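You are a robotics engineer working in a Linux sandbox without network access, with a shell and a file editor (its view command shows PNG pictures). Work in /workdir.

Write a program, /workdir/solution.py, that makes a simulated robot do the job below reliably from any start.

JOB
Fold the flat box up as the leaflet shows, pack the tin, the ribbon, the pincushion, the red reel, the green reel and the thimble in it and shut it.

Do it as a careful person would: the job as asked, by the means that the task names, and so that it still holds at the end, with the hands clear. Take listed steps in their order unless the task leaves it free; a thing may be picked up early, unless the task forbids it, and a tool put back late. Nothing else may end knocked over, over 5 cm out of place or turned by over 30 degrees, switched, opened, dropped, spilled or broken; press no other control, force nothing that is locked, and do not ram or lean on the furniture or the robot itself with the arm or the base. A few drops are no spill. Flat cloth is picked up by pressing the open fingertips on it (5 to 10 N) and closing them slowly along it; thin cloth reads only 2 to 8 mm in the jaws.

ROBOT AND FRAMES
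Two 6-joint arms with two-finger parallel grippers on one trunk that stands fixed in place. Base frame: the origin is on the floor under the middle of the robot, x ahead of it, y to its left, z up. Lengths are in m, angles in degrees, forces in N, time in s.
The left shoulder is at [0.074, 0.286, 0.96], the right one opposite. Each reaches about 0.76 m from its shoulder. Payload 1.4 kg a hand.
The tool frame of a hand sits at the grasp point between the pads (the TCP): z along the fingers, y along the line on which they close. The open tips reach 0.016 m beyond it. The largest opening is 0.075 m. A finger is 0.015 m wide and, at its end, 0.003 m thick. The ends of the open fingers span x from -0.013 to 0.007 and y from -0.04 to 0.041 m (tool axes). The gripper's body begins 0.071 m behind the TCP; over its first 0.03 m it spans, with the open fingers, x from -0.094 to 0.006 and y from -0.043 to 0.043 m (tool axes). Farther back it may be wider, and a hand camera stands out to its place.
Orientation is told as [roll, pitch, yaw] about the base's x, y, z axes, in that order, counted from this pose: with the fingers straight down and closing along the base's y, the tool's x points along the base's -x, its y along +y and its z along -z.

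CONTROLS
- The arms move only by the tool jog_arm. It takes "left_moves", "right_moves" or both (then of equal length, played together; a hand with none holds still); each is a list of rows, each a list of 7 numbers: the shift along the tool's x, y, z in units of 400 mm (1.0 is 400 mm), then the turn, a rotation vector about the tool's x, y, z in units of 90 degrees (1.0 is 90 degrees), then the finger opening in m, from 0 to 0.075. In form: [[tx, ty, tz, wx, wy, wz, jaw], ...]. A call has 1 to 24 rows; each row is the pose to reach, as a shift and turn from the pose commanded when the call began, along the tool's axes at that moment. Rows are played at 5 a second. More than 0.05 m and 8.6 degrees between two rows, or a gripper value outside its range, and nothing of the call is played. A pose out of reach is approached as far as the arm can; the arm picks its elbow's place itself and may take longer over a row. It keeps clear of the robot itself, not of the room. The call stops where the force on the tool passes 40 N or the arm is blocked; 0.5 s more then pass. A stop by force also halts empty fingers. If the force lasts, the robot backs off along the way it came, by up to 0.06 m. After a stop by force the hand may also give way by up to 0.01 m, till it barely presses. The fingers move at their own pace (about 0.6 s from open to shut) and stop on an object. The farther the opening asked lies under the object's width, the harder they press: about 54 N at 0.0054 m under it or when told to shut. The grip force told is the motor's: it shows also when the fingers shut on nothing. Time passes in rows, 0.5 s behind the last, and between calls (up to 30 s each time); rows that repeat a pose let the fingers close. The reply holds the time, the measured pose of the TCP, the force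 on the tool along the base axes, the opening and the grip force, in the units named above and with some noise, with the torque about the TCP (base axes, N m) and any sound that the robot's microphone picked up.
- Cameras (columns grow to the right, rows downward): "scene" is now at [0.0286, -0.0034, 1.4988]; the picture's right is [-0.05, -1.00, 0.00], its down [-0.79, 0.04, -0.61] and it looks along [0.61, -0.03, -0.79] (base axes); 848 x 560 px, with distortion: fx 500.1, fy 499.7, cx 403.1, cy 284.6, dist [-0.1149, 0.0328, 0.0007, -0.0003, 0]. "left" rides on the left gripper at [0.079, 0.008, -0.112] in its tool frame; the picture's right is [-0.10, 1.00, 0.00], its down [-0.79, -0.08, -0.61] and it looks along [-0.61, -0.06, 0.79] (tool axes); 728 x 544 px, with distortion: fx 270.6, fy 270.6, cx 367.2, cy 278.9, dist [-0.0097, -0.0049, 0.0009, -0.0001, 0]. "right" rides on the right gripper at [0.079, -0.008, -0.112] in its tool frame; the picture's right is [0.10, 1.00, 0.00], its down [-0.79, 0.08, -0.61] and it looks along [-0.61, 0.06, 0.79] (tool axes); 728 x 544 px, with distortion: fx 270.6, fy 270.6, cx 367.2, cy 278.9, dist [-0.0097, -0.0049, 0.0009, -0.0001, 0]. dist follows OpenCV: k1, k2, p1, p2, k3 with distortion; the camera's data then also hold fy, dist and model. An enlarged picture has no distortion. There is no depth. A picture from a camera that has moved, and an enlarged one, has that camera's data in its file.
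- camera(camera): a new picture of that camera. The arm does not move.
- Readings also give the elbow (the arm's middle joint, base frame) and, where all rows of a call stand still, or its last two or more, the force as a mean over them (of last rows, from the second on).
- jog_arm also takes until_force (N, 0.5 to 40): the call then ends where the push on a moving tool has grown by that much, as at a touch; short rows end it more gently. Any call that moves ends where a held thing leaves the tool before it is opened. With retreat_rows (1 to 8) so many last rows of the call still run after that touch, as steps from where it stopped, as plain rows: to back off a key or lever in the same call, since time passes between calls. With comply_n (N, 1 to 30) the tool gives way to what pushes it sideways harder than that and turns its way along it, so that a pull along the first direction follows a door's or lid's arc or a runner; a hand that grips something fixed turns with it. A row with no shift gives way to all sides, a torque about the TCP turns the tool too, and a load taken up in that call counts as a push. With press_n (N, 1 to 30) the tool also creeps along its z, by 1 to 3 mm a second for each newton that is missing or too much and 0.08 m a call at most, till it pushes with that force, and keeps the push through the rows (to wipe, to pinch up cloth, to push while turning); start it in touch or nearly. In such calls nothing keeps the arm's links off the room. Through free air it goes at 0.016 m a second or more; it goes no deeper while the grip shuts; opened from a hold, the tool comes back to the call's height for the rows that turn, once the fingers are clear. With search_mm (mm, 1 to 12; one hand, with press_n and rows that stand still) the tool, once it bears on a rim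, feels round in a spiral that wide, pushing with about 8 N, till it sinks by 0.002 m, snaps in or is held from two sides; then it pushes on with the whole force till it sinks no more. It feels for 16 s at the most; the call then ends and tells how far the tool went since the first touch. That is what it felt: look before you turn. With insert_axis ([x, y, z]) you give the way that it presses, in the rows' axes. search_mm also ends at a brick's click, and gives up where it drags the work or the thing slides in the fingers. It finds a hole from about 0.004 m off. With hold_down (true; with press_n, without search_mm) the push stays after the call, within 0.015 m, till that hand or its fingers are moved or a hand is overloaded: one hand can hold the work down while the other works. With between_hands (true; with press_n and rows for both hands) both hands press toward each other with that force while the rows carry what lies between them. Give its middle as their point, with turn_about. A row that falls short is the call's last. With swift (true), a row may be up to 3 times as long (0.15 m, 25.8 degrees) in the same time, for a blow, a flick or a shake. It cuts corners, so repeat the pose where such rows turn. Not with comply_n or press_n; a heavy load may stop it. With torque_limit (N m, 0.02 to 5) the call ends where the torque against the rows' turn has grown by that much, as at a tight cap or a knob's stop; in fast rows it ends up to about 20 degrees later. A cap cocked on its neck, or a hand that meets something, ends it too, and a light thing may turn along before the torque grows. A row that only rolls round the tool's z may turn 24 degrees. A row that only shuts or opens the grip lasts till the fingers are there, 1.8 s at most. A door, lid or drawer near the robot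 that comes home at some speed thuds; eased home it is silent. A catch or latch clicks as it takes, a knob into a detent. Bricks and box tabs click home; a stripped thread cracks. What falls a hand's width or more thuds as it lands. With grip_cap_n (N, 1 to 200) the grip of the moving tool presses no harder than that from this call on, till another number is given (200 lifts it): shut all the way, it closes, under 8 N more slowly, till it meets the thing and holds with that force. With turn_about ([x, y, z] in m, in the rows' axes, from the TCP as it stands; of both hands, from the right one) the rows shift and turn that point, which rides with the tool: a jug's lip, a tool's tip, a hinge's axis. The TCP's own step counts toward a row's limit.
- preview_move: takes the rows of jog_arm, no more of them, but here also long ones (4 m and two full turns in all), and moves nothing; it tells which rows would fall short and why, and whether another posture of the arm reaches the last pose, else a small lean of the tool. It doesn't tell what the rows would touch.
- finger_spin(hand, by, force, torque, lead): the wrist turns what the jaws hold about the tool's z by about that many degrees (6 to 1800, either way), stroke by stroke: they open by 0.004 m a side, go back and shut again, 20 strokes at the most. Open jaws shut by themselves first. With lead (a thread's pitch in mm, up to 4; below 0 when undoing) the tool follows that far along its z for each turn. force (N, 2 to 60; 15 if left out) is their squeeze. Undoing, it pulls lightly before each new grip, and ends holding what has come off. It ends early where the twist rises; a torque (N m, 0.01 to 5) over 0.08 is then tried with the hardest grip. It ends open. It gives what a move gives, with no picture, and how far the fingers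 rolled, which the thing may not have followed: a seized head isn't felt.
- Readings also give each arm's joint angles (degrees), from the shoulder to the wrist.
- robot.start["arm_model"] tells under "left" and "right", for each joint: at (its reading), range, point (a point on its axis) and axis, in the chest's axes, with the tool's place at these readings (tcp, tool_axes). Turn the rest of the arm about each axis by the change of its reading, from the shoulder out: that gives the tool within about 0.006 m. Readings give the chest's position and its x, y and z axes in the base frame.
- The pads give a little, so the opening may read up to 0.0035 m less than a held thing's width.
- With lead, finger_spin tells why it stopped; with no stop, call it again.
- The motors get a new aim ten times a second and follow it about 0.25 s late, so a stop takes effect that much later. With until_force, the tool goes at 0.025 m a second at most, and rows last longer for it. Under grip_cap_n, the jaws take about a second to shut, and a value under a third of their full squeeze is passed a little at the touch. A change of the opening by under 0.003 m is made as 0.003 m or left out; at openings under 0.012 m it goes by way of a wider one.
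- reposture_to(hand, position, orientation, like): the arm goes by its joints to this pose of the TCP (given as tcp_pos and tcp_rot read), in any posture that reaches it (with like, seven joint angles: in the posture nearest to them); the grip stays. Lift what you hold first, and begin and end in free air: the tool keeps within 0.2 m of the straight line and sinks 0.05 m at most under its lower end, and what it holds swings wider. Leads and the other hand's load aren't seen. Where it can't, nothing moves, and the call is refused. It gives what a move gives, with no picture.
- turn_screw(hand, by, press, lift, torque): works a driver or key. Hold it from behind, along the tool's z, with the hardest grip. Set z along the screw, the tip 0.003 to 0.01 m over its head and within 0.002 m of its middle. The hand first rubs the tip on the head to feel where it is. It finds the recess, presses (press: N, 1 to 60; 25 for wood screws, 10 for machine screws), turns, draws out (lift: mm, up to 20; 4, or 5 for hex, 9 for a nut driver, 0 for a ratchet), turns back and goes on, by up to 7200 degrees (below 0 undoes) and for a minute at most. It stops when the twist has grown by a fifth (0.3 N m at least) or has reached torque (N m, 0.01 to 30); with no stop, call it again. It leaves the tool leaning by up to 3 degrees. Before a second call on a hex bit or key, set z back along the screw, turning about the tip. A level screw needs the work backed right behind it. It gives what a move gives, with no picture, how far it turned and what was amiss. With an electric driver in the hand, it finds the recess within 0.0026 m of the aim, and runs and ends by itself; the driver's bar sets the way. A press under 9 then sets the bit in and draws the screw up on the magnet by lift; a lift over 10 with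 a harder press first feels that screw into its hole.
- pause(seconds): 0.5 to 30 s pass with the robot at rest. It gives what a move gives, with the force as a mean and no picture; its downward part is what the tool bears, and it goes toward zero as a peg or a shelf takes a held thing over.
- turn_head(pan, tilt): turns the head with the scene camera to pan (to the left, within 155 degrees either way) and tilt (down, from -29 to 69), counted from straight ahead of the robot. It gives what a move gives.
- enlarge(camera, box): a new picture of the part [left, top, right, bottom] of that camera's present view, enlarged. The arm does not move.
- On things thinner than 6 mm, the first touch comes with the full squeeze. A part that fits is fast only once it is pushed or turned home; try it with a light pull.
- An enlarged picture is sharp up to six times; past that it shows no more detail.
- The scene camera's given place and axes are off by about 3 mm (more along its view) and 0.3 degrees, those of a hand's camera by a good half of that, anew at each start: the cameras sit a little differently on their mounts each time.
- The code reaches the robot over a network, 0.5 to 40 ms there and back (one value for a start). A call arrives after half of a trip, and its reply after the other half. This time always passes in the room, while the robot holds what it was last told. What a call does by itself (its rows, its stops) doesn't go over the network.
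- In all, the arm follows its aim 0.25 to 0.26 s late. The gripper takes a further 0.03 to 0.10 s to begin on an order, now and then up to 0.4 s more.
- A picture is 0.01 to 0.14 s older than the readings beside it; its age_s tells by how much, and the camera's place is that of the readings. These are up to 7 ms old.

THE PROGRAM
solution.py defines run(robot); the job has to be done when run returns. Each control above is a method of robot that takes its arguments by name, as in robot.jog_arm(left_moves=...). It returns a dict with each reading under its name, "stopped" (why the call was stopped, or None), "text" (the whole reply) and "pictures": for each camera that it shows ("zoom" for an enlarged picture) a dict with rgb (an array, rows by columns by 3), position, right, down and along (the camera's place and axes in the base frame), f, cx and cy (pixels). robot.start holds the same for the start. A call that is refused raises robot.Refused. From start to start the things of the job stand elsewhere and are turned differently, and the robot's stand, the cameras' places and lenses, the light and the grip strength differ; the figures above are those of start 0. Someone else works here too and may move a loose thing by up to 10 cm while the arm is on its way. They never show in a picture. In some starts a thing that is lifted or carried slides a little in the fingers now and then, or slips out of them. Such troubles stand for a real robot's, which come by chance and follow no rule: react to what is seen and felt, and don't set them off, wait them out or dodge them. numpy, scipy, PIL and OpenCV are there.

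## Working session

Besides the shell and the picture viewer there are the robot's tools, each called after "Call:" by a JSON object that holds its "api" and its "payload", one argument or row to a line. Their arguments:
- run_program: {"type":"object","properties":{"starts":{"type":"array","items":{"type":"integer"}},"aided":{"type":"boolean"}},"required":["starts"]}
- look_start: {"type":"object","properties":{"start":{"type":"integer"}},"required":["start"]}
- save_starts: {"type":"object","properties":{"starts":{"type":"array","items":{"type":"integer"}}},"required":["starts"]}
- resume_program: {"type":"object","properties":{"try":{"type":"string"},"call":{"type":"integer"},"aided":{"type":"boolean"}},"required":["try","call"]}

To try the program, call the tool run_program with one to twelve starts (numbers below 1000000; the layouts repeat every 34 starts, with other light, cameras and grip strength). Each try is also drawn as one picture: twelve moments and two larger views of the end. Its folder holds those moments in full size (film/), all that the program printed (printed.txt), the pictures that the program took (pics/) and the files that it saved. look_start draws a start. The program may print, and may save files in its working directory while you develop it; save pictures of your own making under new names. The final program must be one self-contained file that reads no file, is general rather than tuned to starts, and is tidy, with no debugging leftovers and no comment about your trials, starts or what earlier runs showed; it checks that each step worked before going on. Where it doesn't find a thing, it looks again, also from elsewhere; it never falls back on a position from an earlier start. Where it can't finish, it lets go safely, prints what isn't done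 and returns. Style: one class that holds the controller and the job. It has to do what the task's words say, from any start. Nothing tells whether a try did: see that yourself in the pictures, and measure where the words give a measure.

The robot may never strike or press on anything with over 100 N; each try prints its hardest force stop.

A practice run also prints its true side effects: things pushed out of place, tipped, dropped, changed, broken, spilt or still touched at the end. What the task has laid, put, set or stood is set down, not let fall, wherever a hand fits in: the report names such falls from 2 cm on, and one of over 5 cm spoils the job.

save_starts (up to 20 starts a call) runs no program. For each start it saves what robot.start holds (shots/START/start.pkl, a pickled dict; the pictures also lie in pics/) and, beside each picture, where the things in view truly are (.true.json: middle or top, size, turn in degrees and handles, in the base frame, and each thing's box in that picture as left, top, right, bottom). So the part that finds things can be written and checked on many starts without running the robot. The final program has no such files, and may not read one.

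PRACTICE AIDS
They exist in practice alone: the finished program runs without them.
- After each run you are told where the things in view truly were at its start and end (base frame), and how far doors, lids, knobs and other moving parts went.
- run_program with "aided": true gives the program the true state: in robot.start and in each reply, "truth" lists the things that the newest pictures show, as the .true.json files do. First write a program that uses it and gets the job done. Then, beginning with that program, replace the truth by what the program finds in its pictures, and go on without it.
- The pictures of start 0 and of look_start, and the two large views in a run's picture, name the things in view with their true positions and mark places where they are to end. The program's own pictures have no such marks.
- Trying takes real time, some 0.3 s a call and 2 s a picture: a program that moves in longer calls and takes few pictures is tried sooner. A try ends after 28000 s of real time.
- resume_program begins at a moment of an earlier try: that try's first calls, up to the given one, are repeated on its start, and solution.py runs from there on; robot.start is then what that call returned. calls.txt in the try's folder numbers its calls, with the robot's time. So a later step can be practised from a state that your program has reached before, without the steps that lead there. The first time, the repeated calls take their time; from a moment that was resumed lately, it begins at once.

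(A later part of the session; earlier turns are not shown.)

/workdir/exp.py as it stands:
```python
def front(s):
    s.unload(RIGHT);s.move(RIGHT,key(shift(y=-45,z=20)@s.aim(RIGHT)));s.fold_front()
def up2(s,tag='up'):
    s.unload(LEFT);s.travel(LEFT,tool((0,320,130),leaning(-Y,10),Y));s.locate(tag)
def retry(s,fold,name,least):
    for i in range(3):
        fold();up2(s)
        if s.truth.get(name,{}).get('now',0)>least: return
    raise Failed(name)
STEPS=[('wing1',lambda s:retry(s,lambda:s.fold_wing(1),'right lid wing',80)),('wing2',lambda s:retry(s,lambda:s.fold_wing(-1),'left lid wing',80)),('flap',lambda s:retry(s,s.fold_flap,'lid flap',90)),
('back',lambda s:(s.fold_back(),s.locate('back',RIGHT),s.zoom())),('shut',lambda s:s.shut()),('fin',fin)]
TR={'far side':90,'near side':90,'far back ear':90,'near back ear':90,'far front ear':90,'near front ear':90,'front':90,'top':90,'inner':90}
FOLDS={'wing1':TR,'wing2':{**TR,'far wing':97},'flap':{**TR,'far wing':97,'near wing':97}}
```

```bash
cd /workdir && ls && wc -l p1_head.py p2_arm.py p3_see.py p4_job.py base.py exp.py dev.py && cat p1_head.py
```

```text
base.py
cal0.py
dev.py
dry.py
e2.py
e3.py
exp.py
fold.py
k1.py
lay.py
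lib0.py
lib1.py
maps.py
mk.py
mk.sh
model0.py
montage.py
old
p1_head.py
p2_arm.py
p3_see.py
p4_job.py
pics
pp.sh
runs
s19.py
s19b.py
shots
solution.py
start0
tmp
tr.py
v.py
  177 p1_head.py
  253 p2_arm.py
    0 p3_see.py
  193 p4_job.py
   26 base.py
   13 exp.py
   62 dev.py
  724 total
"""Folds a flat mailer box, packs six sewing things in it and shuts it. Lengths are in mm."""
import cv2
import numpy as np
from scipy.spatial.transform import Rotation

LEFT, RIGHT = 'left', 'right'
HANDS = (LEFT, RIGHT)
X, Y, Z = np.eye(3)
ZERO = np.zeros(3)


class Failed(Exception):
    """A step did not have the effect that it should have."""


class Slipped(Failed):
    """What the fingers held has left them."""


def unit(v):
    return np.asarray(v, float) / np.linalg.norm(v)


def sin(degrees):
    return np.sin(np.radians(degrees))


def cos(degrees):
    return np.cos(np.radians(degrees))


def rotation(vector):
    return cv2.Rodrigues(np.asarray(vector, float))[0]


def rotation_vector(matrix):
    return Rotation.from_matrix(matrix).as_rotvec()


def pose(position=ZERO, axes=np.eye(3)):
    result = np.eye(4)
    result[:3, :3], result[:3, 3] = axes, position
    return result


def shift(x=0, y=0, z=0):
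    return pose((x, y, z))


def turn(axis, degrees, point=ZERO):
    """The turn about the line through point."""
    axes = rotation(unit(axis) * np.radians(degrees))
    return pose(point - axes @ point, axes)


def apply(frame, points):
    return np.asarray(points, float) @ frame[:3, :3].T + frame[:3, 3]


def inverse(frame):
    return pose(-frame[:3, 3] @ frame[:3, :3], frame[:3, :3].T)


def blend(a, b, share):
    return pose(a[:3, 3] + share * (b[:3, 3] - a[:3, 3]),
                a[:3, :3] @ rotation(share * rotation_vector(a[:3, :3].T @ b[:3, :3])))


def stages(a, b, length, degrees):
    """How many steps of that length and turn lead from one pose to the other."""
    angle = np.degrees(np.linalg.norm(rotation_vector(a[:3, :3].T @ b[:3, :3])))
    return max(1, int(np.ceil(max(np.linalg.norm(b[:3, 3] - a[:3, 3]) / length, angle / degrees))))


def tool(tip, along, camera):
    """The pose with the fingertips at tip, the fingers pointing along and the camera on the given side."""
    z = unit(along)
    x = unit(camera - z * (z @ camera))
    return pose(tip, np.c_[x, np.cross(z, x), z])


def leaning(toward, degrees):
    """Straight down, tipped so that the fingers point that many degrees toward a level direction."""
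    return unit(toward) * sin(degrees) - Z * cos(degrees)


def key(target, jaw=None, force=ZERO, moment=ZERO, rows=1):
    """A point of a path: fingertip pose, opening, and the force and moment that the hand exerts there."""
    return target, jaw, np.r_[force, moment].astype(float), rows


def bulge(axes, direction, height=0):
    """How far the shut fingers stand out from the middle of their tips in a direction, up to a height above it."""
    corners = np.array([(x, y, 0) for x in (7.5, -7.5) for y in (2.5, -2.5)]) @ axes.T
    edges = np.array([(x, y, -1) for x in (0, -0.95) for y in (0.29, -0.29)]) @ axes.T
    lengths = np.clip((height - corners[:, 2]) / np.maximum(edges[:, 2], 0.1), 0, 70) if height else np.zeros(4)
    return max((corners @ direction).max(), ((corners + edges * lengths[:, None]) @ direction).max())


def ramp(x, *pairs):
    """The value at x of the broken line through x0, y0, x1, y1 and so on."""
    return np.interp(x, pairs[::2], pairs[1::2])


def swung(out, angle):
    """The direction along a panel that stands at the angle, and the direction in which it folds on."""
    return out * cos(angle) + Z * sin(angle), Z * cos(angle) - out * sin(angle)


# The arms.
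MOVING = [0, 1, 3, 4, 5, 6]                                # the joints of a reading that exist
STIFFNESS = np.array([80e3, 80e3, 80e3, 10e3, 10e3, 10e3])   # N mm per radian
FRICTION = np.radians([0.22, 1.35, 1.0, 0.8, 0.75, 0.85])    # how far a joint trails its command
MOST_STRAIN = np.radians(16.5)                             # a joint that trails more counts as blocked
TIP = shift(-3, 0, 12.5)                                   # between the fingertips, in the tool frame
DOWN = np.diag([-1.0, 1, -1])                              # the tool's axes at roll, pitch and yaw 0
OPEN = 75
PARK = {LEFT: tool((300, 520, 900), leaning((1, 1, 0), 15), -X - Y),
        RIGHT: tool((300, -400, 900), leaning((1, 0, 0), 15), -X)}

# The blank: where its creases lie, and how wide the panels are.
SIDE, WALL, EAR, CARD = 86.5, 53.5, 63.3, 3
FRONT, BACK, LID, FLAP, WING = -66.5, 66.5, 119.6, 243.1, 82


def mirrored(half):
    return half + [(-x, y) for x, y in half[::-1]]


def blank():
    """Each panel: its parent, a point of its crease, the way outward from that, and its outline when flat."""
    panels = {
        'base': (None, ZERO, X, mirrored([(SIDE, FRONT), (SIDE, BACK)])),
        'front': ('base', FRONT * Y, -Y, mirrored([(SIDE, FRONT), (88, -71.5), (88, -119.5)])),
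        'top': ('front', -119.5 * Y, -Y, mirrored([(84, -119.5), (84, -126.3)])),
        'inner': ('top', -126.3 * Y, -Y, mirrored([(83.5, -126.3), (81.2, -177), (66, -177), (62.8, -180),
                                                   (32.8, -180), (28.5, -177)])),
        'back': ('base', BACK * Y, Y, mirrored([(87, BACK), (87, LID)])),
        'lid': ('back', LID * Y, Y, mirrored([(83, LID), (83, FLAP)])),
        'flap': ('lid', FLAP * Y, Y, mirrored([(77.3, FLAP), (65.5, 287.7)]))}
    for sign, name in ((1, 'far'), (-1, 'near')):
        def outline(points, along=1):
            return [(sign * x, along * y) for x, y in points]
        panels[name + ' side'] = ('base', sign * SIDE * X, sign * X,
                                  outline([(SIDE, -63.5), (140, -63.5), (140, 63.5), (SIDE, 63.5)]))
        panels[name + ' wing'] = ('lid', sign * WING * X, sign * X, outline([
            (WING, 126.3), (92, 128.3), (100, 133.5), (109, 143.5), (118.5, 158), (127.6, 176), (127.6, 218.7), (WING, 237.5)]))
        for along, end in ((1, ' back ear'), (-1, ' front ear')):
            panels[name + end] = (name + ' side', along * EAR * Y, along * Y,
                                  outline([(90, EAR), (138.2, EAR), (138.2, 103), (128, 123), (90, 123)], along))
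    return panels


PANELS = blank()


def folded(angles):
    """How each panel is moved from where it lies flat, with the creases at these angles."""
    frames = {}
    for name, (parent, point, out, _) in PANELS.items():
        fold = turn(np.cross(out, Z), angles.get(name, 0), point + Z * CARD / 2)
        frames[name] = frames[parent] @ fold if parent else fold
    return frames


def one_finger(tip, out, lean, jaw, force, tilt=0, rows=1, camera=Y):
    """The key at which the outer of the open fingers exerts a force with its tip. The fingers point inward
    by lean and away from the camera's side by tilt."""
    hand = turn(np.cross(Z, out), lean) @ turn(np.cross(camera, Z), -tilt) @ tool(ZERO, -Z, camera)
    middle = tip - hand[:3, 1] * np.sign(hand[:3, 1] @ out) * jaw / 2
    return key(shift(*middle) @ hand, jaw, force, np.cross(tip - middle, force), rows)


def nudge(y, z, lean, force=ZERO):
    """The key at which shut fingers that point toward the front by lean push on the middle of the lid."""
    return key(shift(0, y, z) @ turn(X, -lean) @ tool(ZERO, -Z, -X), 0, force)
```

```bash
cd /workdir && cat p2_arm.py
```

```text
class BoxPacker:
    """Controller, vision and job. Paths are given in the frame self.box: its origin is on the table
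    under the middle of the box's base, x runs along the front wall and y toward the lid."""

    def __init__(self, robot):
        self.robot = robot
        self.state = dict(robot.start)
        self.box = shift(z=740)
        self.chain, self.offset = {}, {}
        self.goal, self.sent, self.jaw = {}, {}, {}
        self.load, self.bias, self.lead, self.strain = {}, {}, {}, {}
        chest = pose(np.multiply(self.state['chest position'], 1000), np.transpose(self.state['chest axes']))
        for hand in HANDS:
            model = robot.start['arm_model'][hand]
            axes = np.array(model['axis'])[MOVING] @ chest[:3, :3].T
            end = Rotation.from_matrix(np.transpose(model['tool_axes'])).as_matrix()
            self.chain[hand] = dict(
                zero=np.radians(model['at'])[MOVING], limits=np.radians(model['range'])[MOVING].T,
                points=apply(chest, np.array(model['point'])[MOVING] * 1000),
                axes=axes / np.linalg.norm(axes, axis=1)[:, None],
                tip=chest @ pose(np.multiply(model['tcp'], 1000), end) @ TIP)
            self.offset[hand] = np.zeros(6)
            self.jaw[hand] = self.width(hand)

    # ---------------------------------------------------------------- readings and kinematics

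    def call(self, name, **arguments):
        reply = getattr(self.robot, name)(**arguments)
        self.state.update(reply)
        return reply

    def width(self, hand):
        return self.state[hand + '_grip_width'] * 1000

    def forward(self, hand, joints):
        """The fingertip pose and its Jacobian at these joint angles."""
        chain, frame, points, axes = self.chain[hand], np.eye(4), [], []
        for point, axis, angle in zip(chain['points'], chain['axes'], joints - chain['zero']):
            points.append(apply(frame, point))
            axes.append(frame[:3, :3] @ axis)
            step = rotation(axis * angle)
            frame = frame @ pose(point - step @ point, step)
        frame = frame @ chain['tip']
        return frame, np.vstack([np.cross(axes, frame[:3, 3] - points).T, np.transpose(axes)])

    def solve(self, hand, target, joints, offset=None, firm=200):
        """The readings nearest to joints that put the fingertips at target (base frame), within
        the joints' ranges, and the miss that remains; firm is the mm that a radian counts for."""
        offset = self.offset[hand] if offset is None else offset
        low, high = self.chain[hand]['limits'] + np.radians([[2, 2, 10, 1, 5, 2], [-2, -2, -5, -1, -5, -2]])
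        weights = np.array([1, 1, 1, firm, firm, firm])
        joints = np.clip(joints, low, high)
        for _ in range(40):
            frame, jacobian = self.forward(hand, joints + offset)
            miss = weights * np.r_[target[:3, 3] - frame[:3, 3], rotation_vector(target[:3, :3] @ frame[:3, :3].T)]
            jacobian = jacobian * weights[:, None]
            for _ in range(2):
                step = np.linalg.solve(jacobian.T @ jacobian + 10 * np.eye(6), jacobian.T @ miss)
                jacobian[:, ((joints <= low) & (step < 0)) | ((joints >= high) & (step > 0))] = 0
            if np.abs(step).max() < 2e-5:
                break
            joints = np.clip(joints + step * min(1, 0.4 / np.abs(step).max()), low, high)
        return joints, np.abs(miss).max()

    def posture(self, hand, target, firm=200):
        """As solve, from a plain elbow-up posture whose roll suits the target."""
        chain = self.chain[hand]
        away = target[:3, 3] - 200 * target[:3, 2] - chain['points'][0]
        heading = np.arctan2(away[1], away[0])
        joints = np.r_[heading * np.sign(chain['axes'][0][2]), np.radians([35, 85, 50, 90, 0])]
        camera = self.forward(hand, joints)[0][:3, :3].T @ target[:3, 0]
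        joints[5] = -np.arctan2(camera[1], camera[0]) * np.sign(-chain['axes'][5] @ chain['tip'][:3, 2])
        return self.solve(hand, target, joints, firm=firm)

    def reaches(self, hand, *targets):
        return all(self.posture(hand, self.box @ target)[1] < 0.5 for target in targets)

    def joints(self, hand):
        """The joint readings, sharpened by the finer reading of the tool's pose."""
        axes = Rotation.from_euler('xyz', self.state[hand + '_tcp_rot'], degrees=True).as_matrix() @ DOWN
        read = pose(np.multiply(self.state[hand + '_tcp_pos'], 1000), axes) @ TIP
        joints = np.radians(self.state[hand + '_joint angles'])[MOVING]
        frame, jacobian = self.forward(hand, joints)
        miss = np.r_[read[:3, 3] - frame[:3, 3], rotation_vector(axes @ frame[:3, :3].T)]
        weights = np.array([1, 1, 1, 200, 200, 200])
        jacobian = jacobian * weights[:, None]
        return joints + np.linalg.solve(jacobian.T @ jacobian + 1e3 * np.eye(6), jacobian.T @ (miss * weights))

    def where(self, hand):
        """The measured fingertip pose."""
        return inverse(self.box) @ self.forward(hand, self.joints(hand) + self.offset[hand])[0]

    def aim(self, hand):
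        """The fingertip pose last asked for."""
        return inverse(self.box) @ self.forward(hand, self.goal[hand] + self.offset[hand])[0]

    def compliance(self, hand, direction):
        """How far the fingertips give for each newton along a direction."""
        levers = self.forward(hand, self.goal[hand])[1][:3].T @ self.box[:3, :3] @ direction
        return levers @ (levers / STIFFNESS)

    # ---------------------------------------------------------------- motion

    def restate(self, hand):
        """States the last command anew as an absolute pose, as rows only count from the one before."""
        angles = Rotation.from_matrix(self.sent[hand][:3, :3] @ DOWN).as_euler('xyz', degrees=True)
        self.call('reposture_to', hand=hand, position=(self.sent[hand][:3, 3] / 1000).tolist(),
                  orientation=angles.tolist(), like=self.state[hand + '_joint angles'])

    def relax(self, hand):
        """Makes the command equal to where the arm stands."""
        self.goal[hand] = np.radians(self.state[hand + '_joint angles'])[MOVING]
        self.sent[hand] = self.forward(hand, self.goal[hand])[0] @ inverse(TIP)
        for store in (self.load, self.bias, self.lead, self.strain):
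            store[hand] = np.zeros(6)
        self.restate(hand)

    def commands(self, hand, joints, load):
        """The tool pose to send so that the soft joints come to rest at joints while exerting load."""
        strain = self.forward(hand, joints)[1].T @ load / STIFFNESS + self.bias[hand]
        strain *= min(1, MOST_STRAIN / max(np.abs(strain).max(), 1e-9))
        change = 10 * (joints - self.goal[hand]) + strain - self.strain[hand]
        self.lead[hand] = np.clip(self.lead[hand] + np.clip(change, -0.025, 0.025), -FRICTION, FRICTION)
        self.goal[hand], self.strain[hand], self.load[hand] = joints, strain, load
        low, high = self.chain[hand]['limits'] + np.radians([[0.5, 0.5, 4, 0.3, 1, 0.5], [-0.5, -0.5, -1, -0.3, -1, -0.5]])
        return self.forward(hand, np.clip(joints + strain + self.lead[hand], low, high))[0] @ inverse(TIP)

    def play(self, plans, **options):
        """Plays, for one hand or both, rows of (joints, opening, load in the base frame)."""
        rows = {hand: [] for hand in plans}
        last = {hand: self.sent[hand] for hand in plans}
        for i in range(max(map(len, plans.values()))):
            now = {hand: plan[min(i, len(plan) - 1)] for hand, plan in plans.items()}
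            targets = {hand: self.commands(hand, joints, load) for hand, (joints, _, load) in now.items()}
            count = max(stages(last[hand], targets[hand], 48, 8.3) for hand in plans)
            for hand in plans:
                self.jaw[hand] = float(np.clip(now[hand][1], 0, OPEN))
                rows[hand] += [(blend(last[hand], targets[hand], (k + 1) / count), self.jaw[hand]) for k in range(count)]
            last = targets
        for first in range(0, len(rows[hand]), 24):
            moves = {}
            for hand in plans:
                part = rows[hand][first:first + 24]
                steps = [inverse(self.sent[hand]) @ target for target, _ in part]
                moves[hand + '_moves'] = [
                    np.r_[step[:3, 3] / 400, rotation_vector(step[:3, :3]) / (np.pi / 2), jaw / 1000].tolist()
                    for step, (_, jaw) in zip(steps, part)]
                self.sent[hand] = part[-1][0]
            preview = self.call('preview_move', **moves)['text']
            stopped = preview if 'fall short' in preview else self.call('jog_arm', **moves, **options)['stopped']
            if stopped:
                for hand in plans:
                    self.relax(hand)
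                raise (Slipped if 'left the tool' in stopped else Failed)(f'the arm was stopped: {stopped}')

    def plan(self, hand, keys, pace=16):
        """Rows along straight lines through the keys."""
        joints, jaw, load = self.goal[hand], self.jaw[hand], self.load[hand]
        start, rows = self.box @ self.aim(hand), []
        for target, next_jaw, next_load, least in keys:
            target = self.box @ target
            next_jaw = jaw if next_jaw is None else next_jaw
            next_load = (next_load.reshape(2, 3) @ self.box[:3, :3].T).ravel()
            count = max(least, stages(start, target, pace, pace / 4))
            for share in np.linspace(0, 1, count + 1)[1:]:
                joints, miss = self.solve(hand, blend(start, target, share), joints)
                if miss > 8:
                    raise Failed(f'the {hand} hand cannot reach {target[:3, 3].round()}')
                rows.append((joints, jaw + share * (next_jaw - jaw), load + share * (next_load - load)))
            start, jaw, load = target, next_jaw, next_load
        return rows

    def move(self, hand, *keys, pace=16, rest=1, **options):
        rows = self.plan(hand, keys, pace)
        self.play({hand: rows + rows[-1:] * rest}, **options)

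    def correct(self, hand, gain=0.8):
        """Adds what the arm lags behind its aim to the commands that follow."""
        most = np.radians([3, 4, 4, 12, 12, 8])
        self.bias[hand] = np.clip(self.bias[hand] + gain * (self.goal[hand] - self.joints(hand)), -most, most)

    def settle(self, hand, tolerance=1.5):
        """Brings the fingertips, in free air, to their aim."""
        for _ in range(3):
            if np.linalg.norm((self.where(hand) - self.aim(hand))[:3, 3]) < tolerance:
                return
            self.correct(hand, 1)
            self.play({hand: [(self.goal[hand], self.jaw[hand], self.load[hand])] * 3})

    def track(self, hand, keys, stride=3, **options):
        """Moves through the keys against a load that is only roughly known."""
        for first in range(0, len(keys), stride):
            self.move(hand, *keys[first:first + stride], **options)
            self.correct(hand)

    def grip(self, hand, jaw, cap=200):
        """Sets the opening with the hand at rest and tells the width that results."""
        self.play({hand: [(self.goal[hand], jaw, self.load[hand])] * 3}, grip_cap_n=cap)
        return self.width(hand)

    def unload(self, hand):
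        """Eases off all force."""
        bias, load = self.bias[hand], self.load[hand]
        if bias.any() or load.any():
            jacobian = self.forward(hand, self.goal[hand])[1]
            self.load[hand] = load + np.linalg.lstsq(jacobian.T, bias * STIFFNESS, rcond=1e-5)[0]
            self.bias[hand] = np.zeros(6)
            self.move(hand, key(self.aim(hand), rows=3), rest=0)

    def travel(self, hand, target, jaw=None, height=110):
        """Goes up to the height, over, and down to the target."""
        self.unload(hand)
        start, target = self.box @ self.aim(hand), self.box @ target
        final, miss = self.posture(hand, target)
        if miss > 8:
            raise Failed(f'the {hand} hand cannot reach {target[:3, 3].round()}')
        level = max(self.box[2, 3] + height, min(start[2, 3], target[2, 3]))
        columns = []
        for frame, joints in ((start, self.goal[hand]), (target, final)):
            rise = max(0, level - frame[2, 3])
            columns.append([joints])
            for z in np.linspace(0, rise, int(np.ceil(rise / 25)) + 1)[1:]:
                columns[-1].append(self.solve(hand, shift(z=z) @ frame, columns[-1][-1], firm=30)[0])
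        first, last = columns[0][-1], columns[1][-1]
        ends = [self.forward(hand, joints + self.offset[hand])[0] for joints in (first, last)]
        count = max(stages(*ends, 36, 360), int(np.degrees(np.abs(last - first).max()) / 6) + 1)
        over = []
        for share in np.linspace(0, 1, count + 1)[1:-1]:
            joints = first + share * (last - first)
            frame = self.forward(hand, joints + self.offset[hand])[0]
            frame[2, 3] = ends[0][2, 3] + share * (ends[1][2, 3] - ends[0][2, 3])
            over.append(self.solve(hand, frame, joints, firm=30)[0])
        jaw = self.jaw[hand] if jaw is None else jaw
        rows = [(joints, self.jaw[hand], np.zeros(6)) for joints in columns[0]]
        rows += [(joints, jaw, np.zeros(6)) for joints in over + columns[1][:0:-1]]
        if len(columns[1]) > 1:
            self.play({hand: rows + rows[-1:]})
            self.verify(hand)
            rows = []
        self.play({hand: rows + [(final, jaw, np.zeros(6))] * 3})

    def verify(self, hand):
        """Makes sure that a hand in free air is about where it was sent."""
        for _ in range(2):
            if np.linalg.norm((self.where(hand) - self.aim(hand))[:3, 3]) < 16:
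                return
            self.restate(hand)
        raise Failed(f'the {hand} hand fell short')

    def park(self, hand, height=110):
        self.travel(hand, inverse(self.box) @ PARK[hand], height=height)
```

```bash
cd /workdir && cat p4_job.py
```

```text
    # ---------------------------------------------------------------- handling card

    def hold(self, hand, x, y, force=16, heading=85, least=35, roll=45, height=110):
        """Presses the card on the table with shut fingers that point toward the heading."""
        toward = X * cos(heading) + Y * sin(heading)
        for lean in range(least, 56, 5):
            axes = (tool(ZERO, leaning(toward, lean), -toward) @ turn(Z, roll))[:3, :3]
            target = pose((x, y, CARD + bulge(axes, -Z)), axes)
            if self.reaches(hand, shift(*toward * 15) @ target):
                break
        self.travel(hand, shift(z=14) @ target, 0, height)
        self.settle(hand, 3)
        self.move(hand, key(target, rows=3), key(target, force=-Z * force, rows=4))

    def pinch(self, hand, target, jaw=50, thick=CARD):
        """Takes a standing panel by its faces from above."""
        self.travel(hand, target, jaw, 85)
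        self.settle(hand, 2.5)
        width = self.grip(hand, 0)
        if not thick - 2.5 < width < thick + 3.5:
            raise Failed(f'the {hand} hand holds {width:.1f} mm instead of the card')

    def lift_edge(self, crease, out, width, push, tilt=0, camera=Y, lean=4.5):
        """Raises a panel from the table: one finger presses on its edge and takes it up by friction."""
        def at(angle, inward, down=0, clear=ZERO, rows=1):
            along, normal = swung(out, angle)
            tip = crease + (Z - normal) * CARD / 2 + along * width - Z * ramp(angle, 28, 0, 48, 8, 72, 16)
            force = normal * ramp(angle, 0, 0, 10, 2.5, 30, 2) - out * inward - Z * down
            return one_finger(tip + clear + Z * 7 * sin(tilt), out, lean, 50, force, tilt, rows, camera)
        self.travel(LEFT, *at(0, 0, clear=8 * out + 12 * Z)[:2])
        self.settle(LEFT)
        pressing = self.load[RIGHT][2] * Z
        self.move(RIGHT, key(self.aim(RIGHT), force=pressing + push / 3 * out, rows=2), rest=0)
        self.move(LEFT, at(0, 0, 10, 5 * out, 4), at(0, 0, 5, 5 * out), at(0, 6.5, 5, rows=4), at(0, 6.5, 12, rows=3))
        self.move(LEFT, at(0, push, rows=3), *[at(angle, push * ramp(angle, 44, 1, 66, 0.4))
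                                               for angle in (3, 7, 12, 18, 24, 30, 36, 42, 48, 54, 60, 66)])
        self.show('lift')
        self.move(LEFT, at(50, 0, clear=10 * out + 5 * Z, rows=5))
        self.move(RIGHT, key(self.aim(RIGHT), force=pressing, rows=2), rest=0)

    def overfold(self, crease, out, width, last, hard=0, tilt=25, camera=Y):
        """Pushes a partly raised panel far past upright, so that it springs back to about upright.
        The force follows what the crease asks for; hard is added near the end."""
        def at(angle, force=0, clear=ZERO):
            along, normal = swung(out, angle)
            depth = ramp(angle, 15, 11, 35, 17, 60, 20, 90, 17, 120, 14) * (Z if angle < 90 else along)
            tip = crease + (Z - normal) * CARD / 2 + along * width - depth + Z * 7 * sin(tilt)
            push = normal * force * ramp(angle, 15, 0.3, 70, 1) - out * (force > 0) * ramp(angle, 40, 4, 70, 0)
            return one_finger(tip + clear, out, ramp(angle, 70, 7, 110, 0), ramp(angle, 84, 50, 120, 30), push, tilt, 1, camera)
        self.travel(LEFT, *at(15, 0, 10 * out + 4 * Z)[:2], height=25 if self.aim(LEFT)[2, 3] < 60 else 110)
        force, angle = 2.7, 95
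        self.move(LEFT, at(15, 0, 4 * out), at(15), *[at(a, force) for a in range(15, angle + 1, 5)])
        for goal, more in ((112, 0.4), (128, 0.4), (142, 0.4 + hard / 2), (last, 0.5 + hard / 2), (last, 0), (last, 0)):
            normal = swung(out, angle)[1]
            lag = (self.aim(LEFT) - self.where(LEFT))[:3, 3] @ normal
            force = np.clip(force + more + 0.7 * lag / self.compliance(LEFT, normal), 1, 16)
            self.move(LEFT, *[at(a, force) for a in np.linspace(angle, goal, 4)[1:]], rest=2)
            angle = goal
        self.call('pause', seconds=2)
        self.show('over')
        self.unload(LEFT)
        self.move(LEFT, *[at(a) for a in np.linspace(last, 75, 7)])

    # ---------------------------------------------------------------- the side walls and their ears

    def fold_side(self, sign):
        if sign > 0:
            self.hold(RIGHT, -30, -45, 21, heading=88, least=40, roll=-70)
        else:
            self.hold(RIGHT, 22, -45, 22, heading=92, least=45, roll=50)
        self.lift_edge(np.array([sign * SIDE, -8 * sign, 0]), sign * X, WALL, 7.5 + sign)
        self.show('lifted')
        self.overfold(np.array([sign * SIDE, 28, 0]), sign * X, WALL, 149 + sign, hard=5)

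    def fold_ear(self, across, lengthwise, last=158):
        """Takes an ear from above and turns it until it lies almost against its side wall."""
        hinge, axis = np.array([across * SIDE, lengthwise * EAR, 0]), across * lengthwise * Z
        grip = tool(hinge + lengthwise * 45 * Y + 32 * Z, -Z, lengthwise * across * Y)

        def turned(angle, twist=0):
            return key(turn(axis, angle, hinge) @ grip, moment=axis * twist)
        self.pinch(LEFT, shift(x=14 * across) @ turned(4)[0], 70)
        self.show('pinch', 0)
        self.move(LEFT, *[turned(angle, 50 + 1.4 * angle) for angle in np.linspace(8, last - 16, 18)], pace=32)
        self.correct(LEFT)
        self.move(LEFT, *[turned(angle, 50 + 1.4 * angle) for angle in (last - 10, last - 5, last)], rest=12)
        self.show('ear')
        self.unload(LEFT)
        self.move(LEFT, *[turned(angle) for angle in np.linspace(last, 88, 10)], pace=32)
        self.grip(LEFT, 26)

    # ---------------------------------------------------------------- the front wall

    def fold_front(self):
        """The left hand lifts the box by an ear to let the right one under the front wall, and then holds it down."""
        def at(y, z, lean, jaw, forward=0, upward=0, rows=1):
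            hand = turn(X, lean) @ turn(Y, ramp(lean, 0, -20, 30, 0)) @ tool(ZERO, -Z, -X)
            tip, force = np.array([-45, y, z]), forward * Y + upward * Z
            middle = tip - hand[:3, 1] * jaw / 2
            return key(shift(*middle) @ hand, jaw, force, np.cross(tip - middle, force), rows)
        ear = np.array([-48, EAR, 20])
        grip = tool(ear, leaning(X, 6), -X)
        self.pinch(LEFT, grip, 40)
        self.travel(RIGHT, at(-200, 12, 47, 0)[0], 0, 30 if self.aim(RIGHT)[2, 3] < 40 else 110)
        self.move(LEFT, key(shift(z=22) @ turn(X, -5, ear) @ grip, rows=5))
        self.move(RIGHT, at(-150, 12, 47, 0), at(-146, 46, 47, 0))
        self.move(LEFT, key(grip, rows=5), key(grip, force=-14 * Z, rows=3))
        self.track(RIGHT, [at(-136, 54, 47, 0, 1, 2), at(-123, 63, 47, 0, 2, 2), at(-108, 73, 45, 10, 2, 1.5),
                           at(-91, 82, 42, 25, 3, 1), at(-74, 87, 38, 45, 3)], 5)
        self.show('up', RIGHT)
        self.track(RIGHT, [at(-58, 89, 36, 58, 4, -1), at(-44, 85, 35, 64, 4, -3), at(-33, 76, 35, 64, 3, -4),
                           at(-28, 66, 35, 64, 2, -5)], 2)
        self.show('over', RIGHT)
        self.unload(LEFT)
        self.grip(LEFT, 30)
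        self.move(LEFT, key(shift(z=50) @ self.aim(LEFT)), key(shift(x=40, y=140, z=110) @ self.aim(LEFT)))
        try:
            self.track(RIGHT, [at(-26, 52, 20, 62, 1, -6), at(-25, 40, 12, 56, 0, -6), at(-27, 28, 5, 50, 0, -5),
                               at(-34, 19, 0, 50, 0, -3)], 2)
        except Slipped:
            pass
        self.show('down', RIGHT, (RIGHT,))
        self.unload(RIGHT)
        self.grip(RIGHT, 0, 12)
        self.move(RIGHT, key(shift(z=-8) @ self.aim(RIGHT), force=-22 * Z, rows=5), rest=3)
        self.show('pinched', RIGHT, (RIGHT,))

    # ---------------------------------------------------------------- the lid

    def fold_wing(self, sign):
        if sign > 0:
            self.hold(RIGHT, -40, 160, 21, heading=73, least=46, roll=-30)
        else:
            self.hold(RIGHT, 26, 137, 22, heading=62, least=40, roll=60)
        self.lift_edge(np.array([sign * WING, 184, 0]), sign * X, 45.6, 7.5 + sign, 15)
        self.show('lifted')
        self.overfold(np.array([sign * WING, 203, 0]), sign * X, 45.6, 157)

    def fold_flap(self):
        self.hold(RIGHT, -33, 155, 23, heading=70, least=46, roll=-30)
        self.lift_edge(np.array([-10, FLAP, 0]), Y, 44.6, 8, 0, -X)
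        self.show('lifted')
        self.overfold(np.array([8, FLAP, 0]), Y, 44.6, 173, 2, 0, -X)

    def fold_back(self):
        """The right hand tips the tray to let the left one under the lid, and then holds it down."""
        grip = tool((-10, -63, 22), leaning(X, 15), -X)
        self.pinch(RIGHT, grip, 44, 9.8)
        self.travel(LEFT, nudge(272, 14, 47)[0], 0)
        self.move(RIGHT, key(turn(X, 9, -68 * Y) @ grip, rows=5))
        self.move(LEFT, nudge(218, 14, 47), nudge(214, 42, 47))
        self.show('under', RIGHT, HANDS)
        self.move(RIGHT, key(grip, rows=4), key(grip, force=-12 * Z, moment=-250 * X, rows=3))
        arc = []
        for angle in range(22, 101, 6):
            along, normal = swung(Y, angle)
            tip = BACK * Y + along * ramp(angle, 16, 153, 45, 150, 90, 95)
            arc.append(nudge(tip[1], tip[2], 47, normal * ramp(angle, 20, 1, 90, 2.5)))
        self.move(LEFT, *arc, rest=8)
        self.show('back', RIGHT, HANDS)
        self.move(LEFT, nudge(130, 85, 47), nudge(210, 85, 47))
        self.unload(RIGHT)
        self.grip(RIGHT, 40)
        self.move(RIGHT, key(shift(z=55) @ grip))

    def shut(self):
        """The right fingers hold the front wall down and guide the flap in while the left ones bring the lid over."""
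        def at(angle, force=2.5, reach=85):
            along, normal = swung(Y, angle)
            tip = np.array([0, BACK, WALL + 1]) + along * reach - normal * 3.5
            return nudge(tip[1], tip[2], ramp(angle, 100, 47, 170, 15), normal * force)
        guide = turn(X, 50) @ tool(ZERO, -Z, -X)
        guide = shift(0, -54.5, 56.5) @ guide
        self.travel(RIGHT, shift(z=12) @ guide, 0)
        self.settle(RIGHT)
        self.move(RIGHT, key(guide, rows=2), key(guide, force=-12 * Z + 3 * Y, rows=4))
        self.travel(LEFT, nudge(215, 110, 47)[0], 0)
        self.move(LEFT, nudge(140, 118, 47, -Y), *[at(angle) for angle in range(75, 136, 6)])
        self.show('half', RIGHT, HANDS)
        self.zoom()
        self.move(LEFT, *[at(angle) for angle in range(139, 156, 4)])
        self.show('near', RIGHT, HANDS)
        self.move(LEFT, *[at(angle, 3.5) for angle in range(157, 168, 2)])
        self.show('in', RIGHT, HANDS)
        self.zoom()
        self.unload(RIGHT)
        self.move(RIGHT, key(shift(y=-50, z=25) @ guide))
        self.move(LEFT, *[at(angle, 5) for angle in range(170, 181, 2)], at(180, 22)[:3] + (5,), rest=5)
        self.show('pressed', RIGHT, HANDS)
        self.unload(LEFT)
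        self.move(LEFT, key(shift(z=20) @ self.aim(LEFT), rows=4), key(shift(z=90) @ self.aim(LEFT)))
        self.show('free', RIGHT, HANDS)
```

```bash
cd /workdir && cat base.py && echo ------- && cat exp.py && echo ------- && cat dev.py && echo ------ && cat mk.py
```

```text
def begin(s):
    s.offset={'left': np.radians([-0.34, 0.15, 0.7, -0.84, 0.55, 3.64]), 'right': np.radians([-2.09, 0.73, 0.8, 2.84, 0.0, 2.44])}
    for h in HANDS: s.relax(h)
    s.call('turn_head',pan=25,tilt=62)
    s.park(RIGHT)
    s.box=shift(356,97,740)@turn(Z,-3.2)
def drag(s,spot,motion,N=10):
    t=tool((*spot,CARD),-Z,-X)
    s.travel(LEFT,shift(z=10)@t,OPEN)
    s.move(LEFT,key(t,rows=3),key(t,force=-N*Z,rows=3))
    s.track(LEFT,[key(turn(Z,motion[2]*f,np.array([*spot,0])+np.array([*motion[:2],0])*f)@shift(motion[0]*f,motion[1]*f)@t,force=-N*Z) for f in np.linspace(0,1,13)[1:]],4)
    s.show('dragged',0);s.unload(LEFT);s.move(LEFT,key(shift(z=80)@s.aim(LEFT)));s.locate(str(motion))
def drags(s):
    drag(s,(0,0),(30,100,0))
    drag(s,(0,0),(0,0,40))
    drag(s,(0,180),(0,0,-40))
    drag(s,(0,0),(0,60,-20))
    for i in range(2):
        m=inverse(s.box)@shift(390,200,740);drag(s,(0,0),(m[0,3],m[1,3],np.degrees(np.arctan2(m[1,0],m[0,0]))))
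def up(s,tag='up'):
    s.unload(LEFT);s.travel(LEFT,tool((0,190,130),-Z,Y));s.locate(tag)
def ears(s,b):
    if b>0: s.hold(RIGHT,10,-165,13,heading=75,least=51,roll=85,height=30)
    for a in(-1,1): s.fold_ear(a,b)
    up(s)
def fin(s): s.park(RIGHT);s.park(LEFT);s.zoom()
-------
def front(s):
    s.unload(RIGHT);s.move(RIGHT,key(shift(y=-45,z=20)@s.aim(RIGHT)));s.fold_front()
def up2(s,tag='up'):
    s.unload(LEFT);s.travel(LEFT,tool((0,320,130),leaning(-Y,10),Y));s.locate(tag)
def retry(s,fold,name,least):
    for i in range(3):
        fold();up2(s)
        if s.truth.get(name,{}).get('now',0)>least: return
    raise Failed(name)
STEPS=[('wing1',lambda s:retry(s,lambda:s.fold_wing(1),'right lid wing',80)),('wing2',lambda s:retry(s,lambda:s.fold_wing(-1),'left lid wing',80)),('flap',lambda s:retry(s,s.fold_flap,'lid flap',90)),
('back',lambda s:(s.fold_back(),s.locate('back',RIGHT),s.zoom())),('shut',lambda s:s.shut()),('fin',fin)]
TR={'far side':90,'near side':90,'far back ear':90,'near back ear':90,'far front ear':90,'near front ear':90,'front':90,'top':90,'inner':90}
FOLDS={'wing1':TR,'wing2':{**TR,'far wing':97},'flap':{**TR,'far wing':97,'near wing':97}}
-------


import pickle, base64, time
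np.set_printoptions(precision=1, suppress=True, linewidth=200)
TRACE=[];SEEN=set()
class Dev(BoxPacker):
    def __init__(s, robot):
        s.log=[];s.ckpt={};s.count=0;s.truth={}
        if SAVED:
            s.__dict__.update(pickle.loads(base64.b64decode(SAVED)));s.robot=robot;s.state.update(robot.start)
        else:
            BoxPacker.__init__(s, robot)
    def call(s, name, **k):
        r=BoxPacker.call(s, name, **k);s.count+=1
        x=[l for l in r['text'].split('\n') if l and not l.startswith(('clock','left','right','chest','head','stops so far','stopped'))]
        if x and name in('jog_arm','pause'): print('   note',' '.join(x)[:150])
        if name in('jog_arm','pause') and 'left' in s.goal and 'right' in s.goal:
            TRACE.append('%d %s '%(s.count,name[0])+' '.join(s.hand(h)+' q'+str(np.degrees(s.joints(h)).round().astype(int)).replace('  ',' ') for h in HANDS if h+'_moves' in k)+(' STOP' if r['stopped'] else ''))
        if r.get('pictures') and name in('camera','enlarge'):
            s.truth={t['name'].replace('flat box ',''):t for t in r.get('truth') or []}
            s.log.append(dict(pic=list(r['pictures'].values())[0],cam=k['camera'],truth=r.get('truth'),count=s.count,box=s.box.copy(),joints={h:s.joints(h) for h in HANDS},state={a:b for a,b in s.state.items() if a not in('pictures','truth','text','arm_model')}))
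        return r
    def restate(s,h):
        if 'left' in s.goal and 'right' in s.goal: print('   restate',s.hand(h))
        BoxPacker.restate(s,h)
    def mark(s, name):
        d={k:v for k,v in s.__dict__.items() if k not in('robot','log','ckpt')};d['state']={a:b for a,b in s.state.items() if a not in('pictures','truth','text')}
        s.ckpt[name]=(s.count,pickle.dumps(d));print('#',name,s.count,'t%.0f'%s.state['clock'])
    def parts(s):
        o=' '.join('%s=%.0f'%(''.join(w[0] for w in n.split()),t['now']) for n,t in s.truth.items() if 'now' in t and abs(t['now'])>1.5)
        t=s.truth.get('flat box')
        if t:
            c=apply(inverse(s.box),np.multiply(t['centre'],1000));o+=' box(%.0f,%.0f,%.0f y%.0f t%.0f)'%(*c,t['yaw']-np.degrees(np.arctan2(s.box[1,0],s.box[0,0])),t['tilt'])
        return o
    def hand(s,h):
        return '%s(%.0f,%.0f,%.1f) e(%.0f,%.0f,%.0f) w%.1f f(%.0f,%.0f,%.0f)'%(h[0],*s.where(h)[:3,3],*(s.where(h)-s.aim(h))[:3,3],s.width(h),*s.state[h+'_contact_force'])
    def show(s, tag, cam=LEFT, hands=(LEFT,)):
        if cam: s.call('camera',camera=cam)
        print('  ',tag,*[s.hand(h) for h in hands],s.parts() if cam else '')
    def zoom(s, tag='', at=(0,0,30), size=170):
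        if not hasattr(s,'sc'): s.sc={k:v for k,v in s.call('camera',camera='scene')['pictures']['scene'].items() if k!='rgb'}
        p=s.sc;d=np.array([p['right'],p['down'],p['along']])@(apply(s.box,at)-np.multiply(p['position'],1000));u=d[:2]/d[2]*p['f']+[p['cx'],p['cy']];r=size*p['f']/d[2]
        s.call('enlarge',camera='scene',box=np.clip([u[0]-r,u[1]-r*.66,u[0]+r,u[1]+r*.66],0,[848,560,848,560]).tolist());print('  ',tag,s.parts())
    def locate(s, tag='locate', cam=LEFT):
        s.call('camera',camera=cam)
        if 'flat box' not in s.truth: s.call('camera',camera='scene')
        print('  ',tag,s.parts());t=s.truth.get('flat box')
        if t: s.box=shift(t['centre'][0]*1000,t['centre'][1]*1000,740)@turn(Z,t['yaw'])
def run(robot):
    d=Dev(robot)
    try:
        go=START is None
        for name,step in STEPS:
            go=go or name==START
            if go:
                d.mark(name)
                if name==STOP: break
                step(d)
        else: d.mark('end')
    except Failed as e: print('FAILED',str(e)[:170]);[print(t) for t in TRACE[-2:]]
    finally:
        pickle.dump(TRACE,open('trace.pkl','wb'));pickle.dump(d.log,open('log.pkl','wb'));pickle.dump(d.ckpt,open('ckpt.pkl','wb'))
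------
# mk.py [run step] [stop=name]: builds solution.py; with run+step it embeds that checkpoint and prints the call to resume from
import sys,glob,pickle,base64
a=[x for x in sys.argv[1:] if '=' not in x];o=dict(x.split('=') for x in sys.argv[1:] if '=' in x);saved=start=None
if a:
    d=sorted(glob.glob('runs/*'))[-1] if a[0]=='-' else glob.glob(f'runs/{int(a[0]):03d}_*')[0]
    n,b=pickle.load(open(d+'/ckpt.pkl','rb'))[a[1]];saved=base64.b64encode(b).decode();start=a[2] if len(a)>2 else a[1];print('resume',d[5:],n)
src=''.join(open(f).read() for f in('p1_head.py','p2_arm.py','p3_see.py','p4_job.py','dev.py','base.py',o.get('exp','exp')+'.py'))
open('solution.py','w').write(src+f'\nSAVED={saved!r}\nSTART={start!r}\nSTOP={o.get("stop")!r}\n')
```

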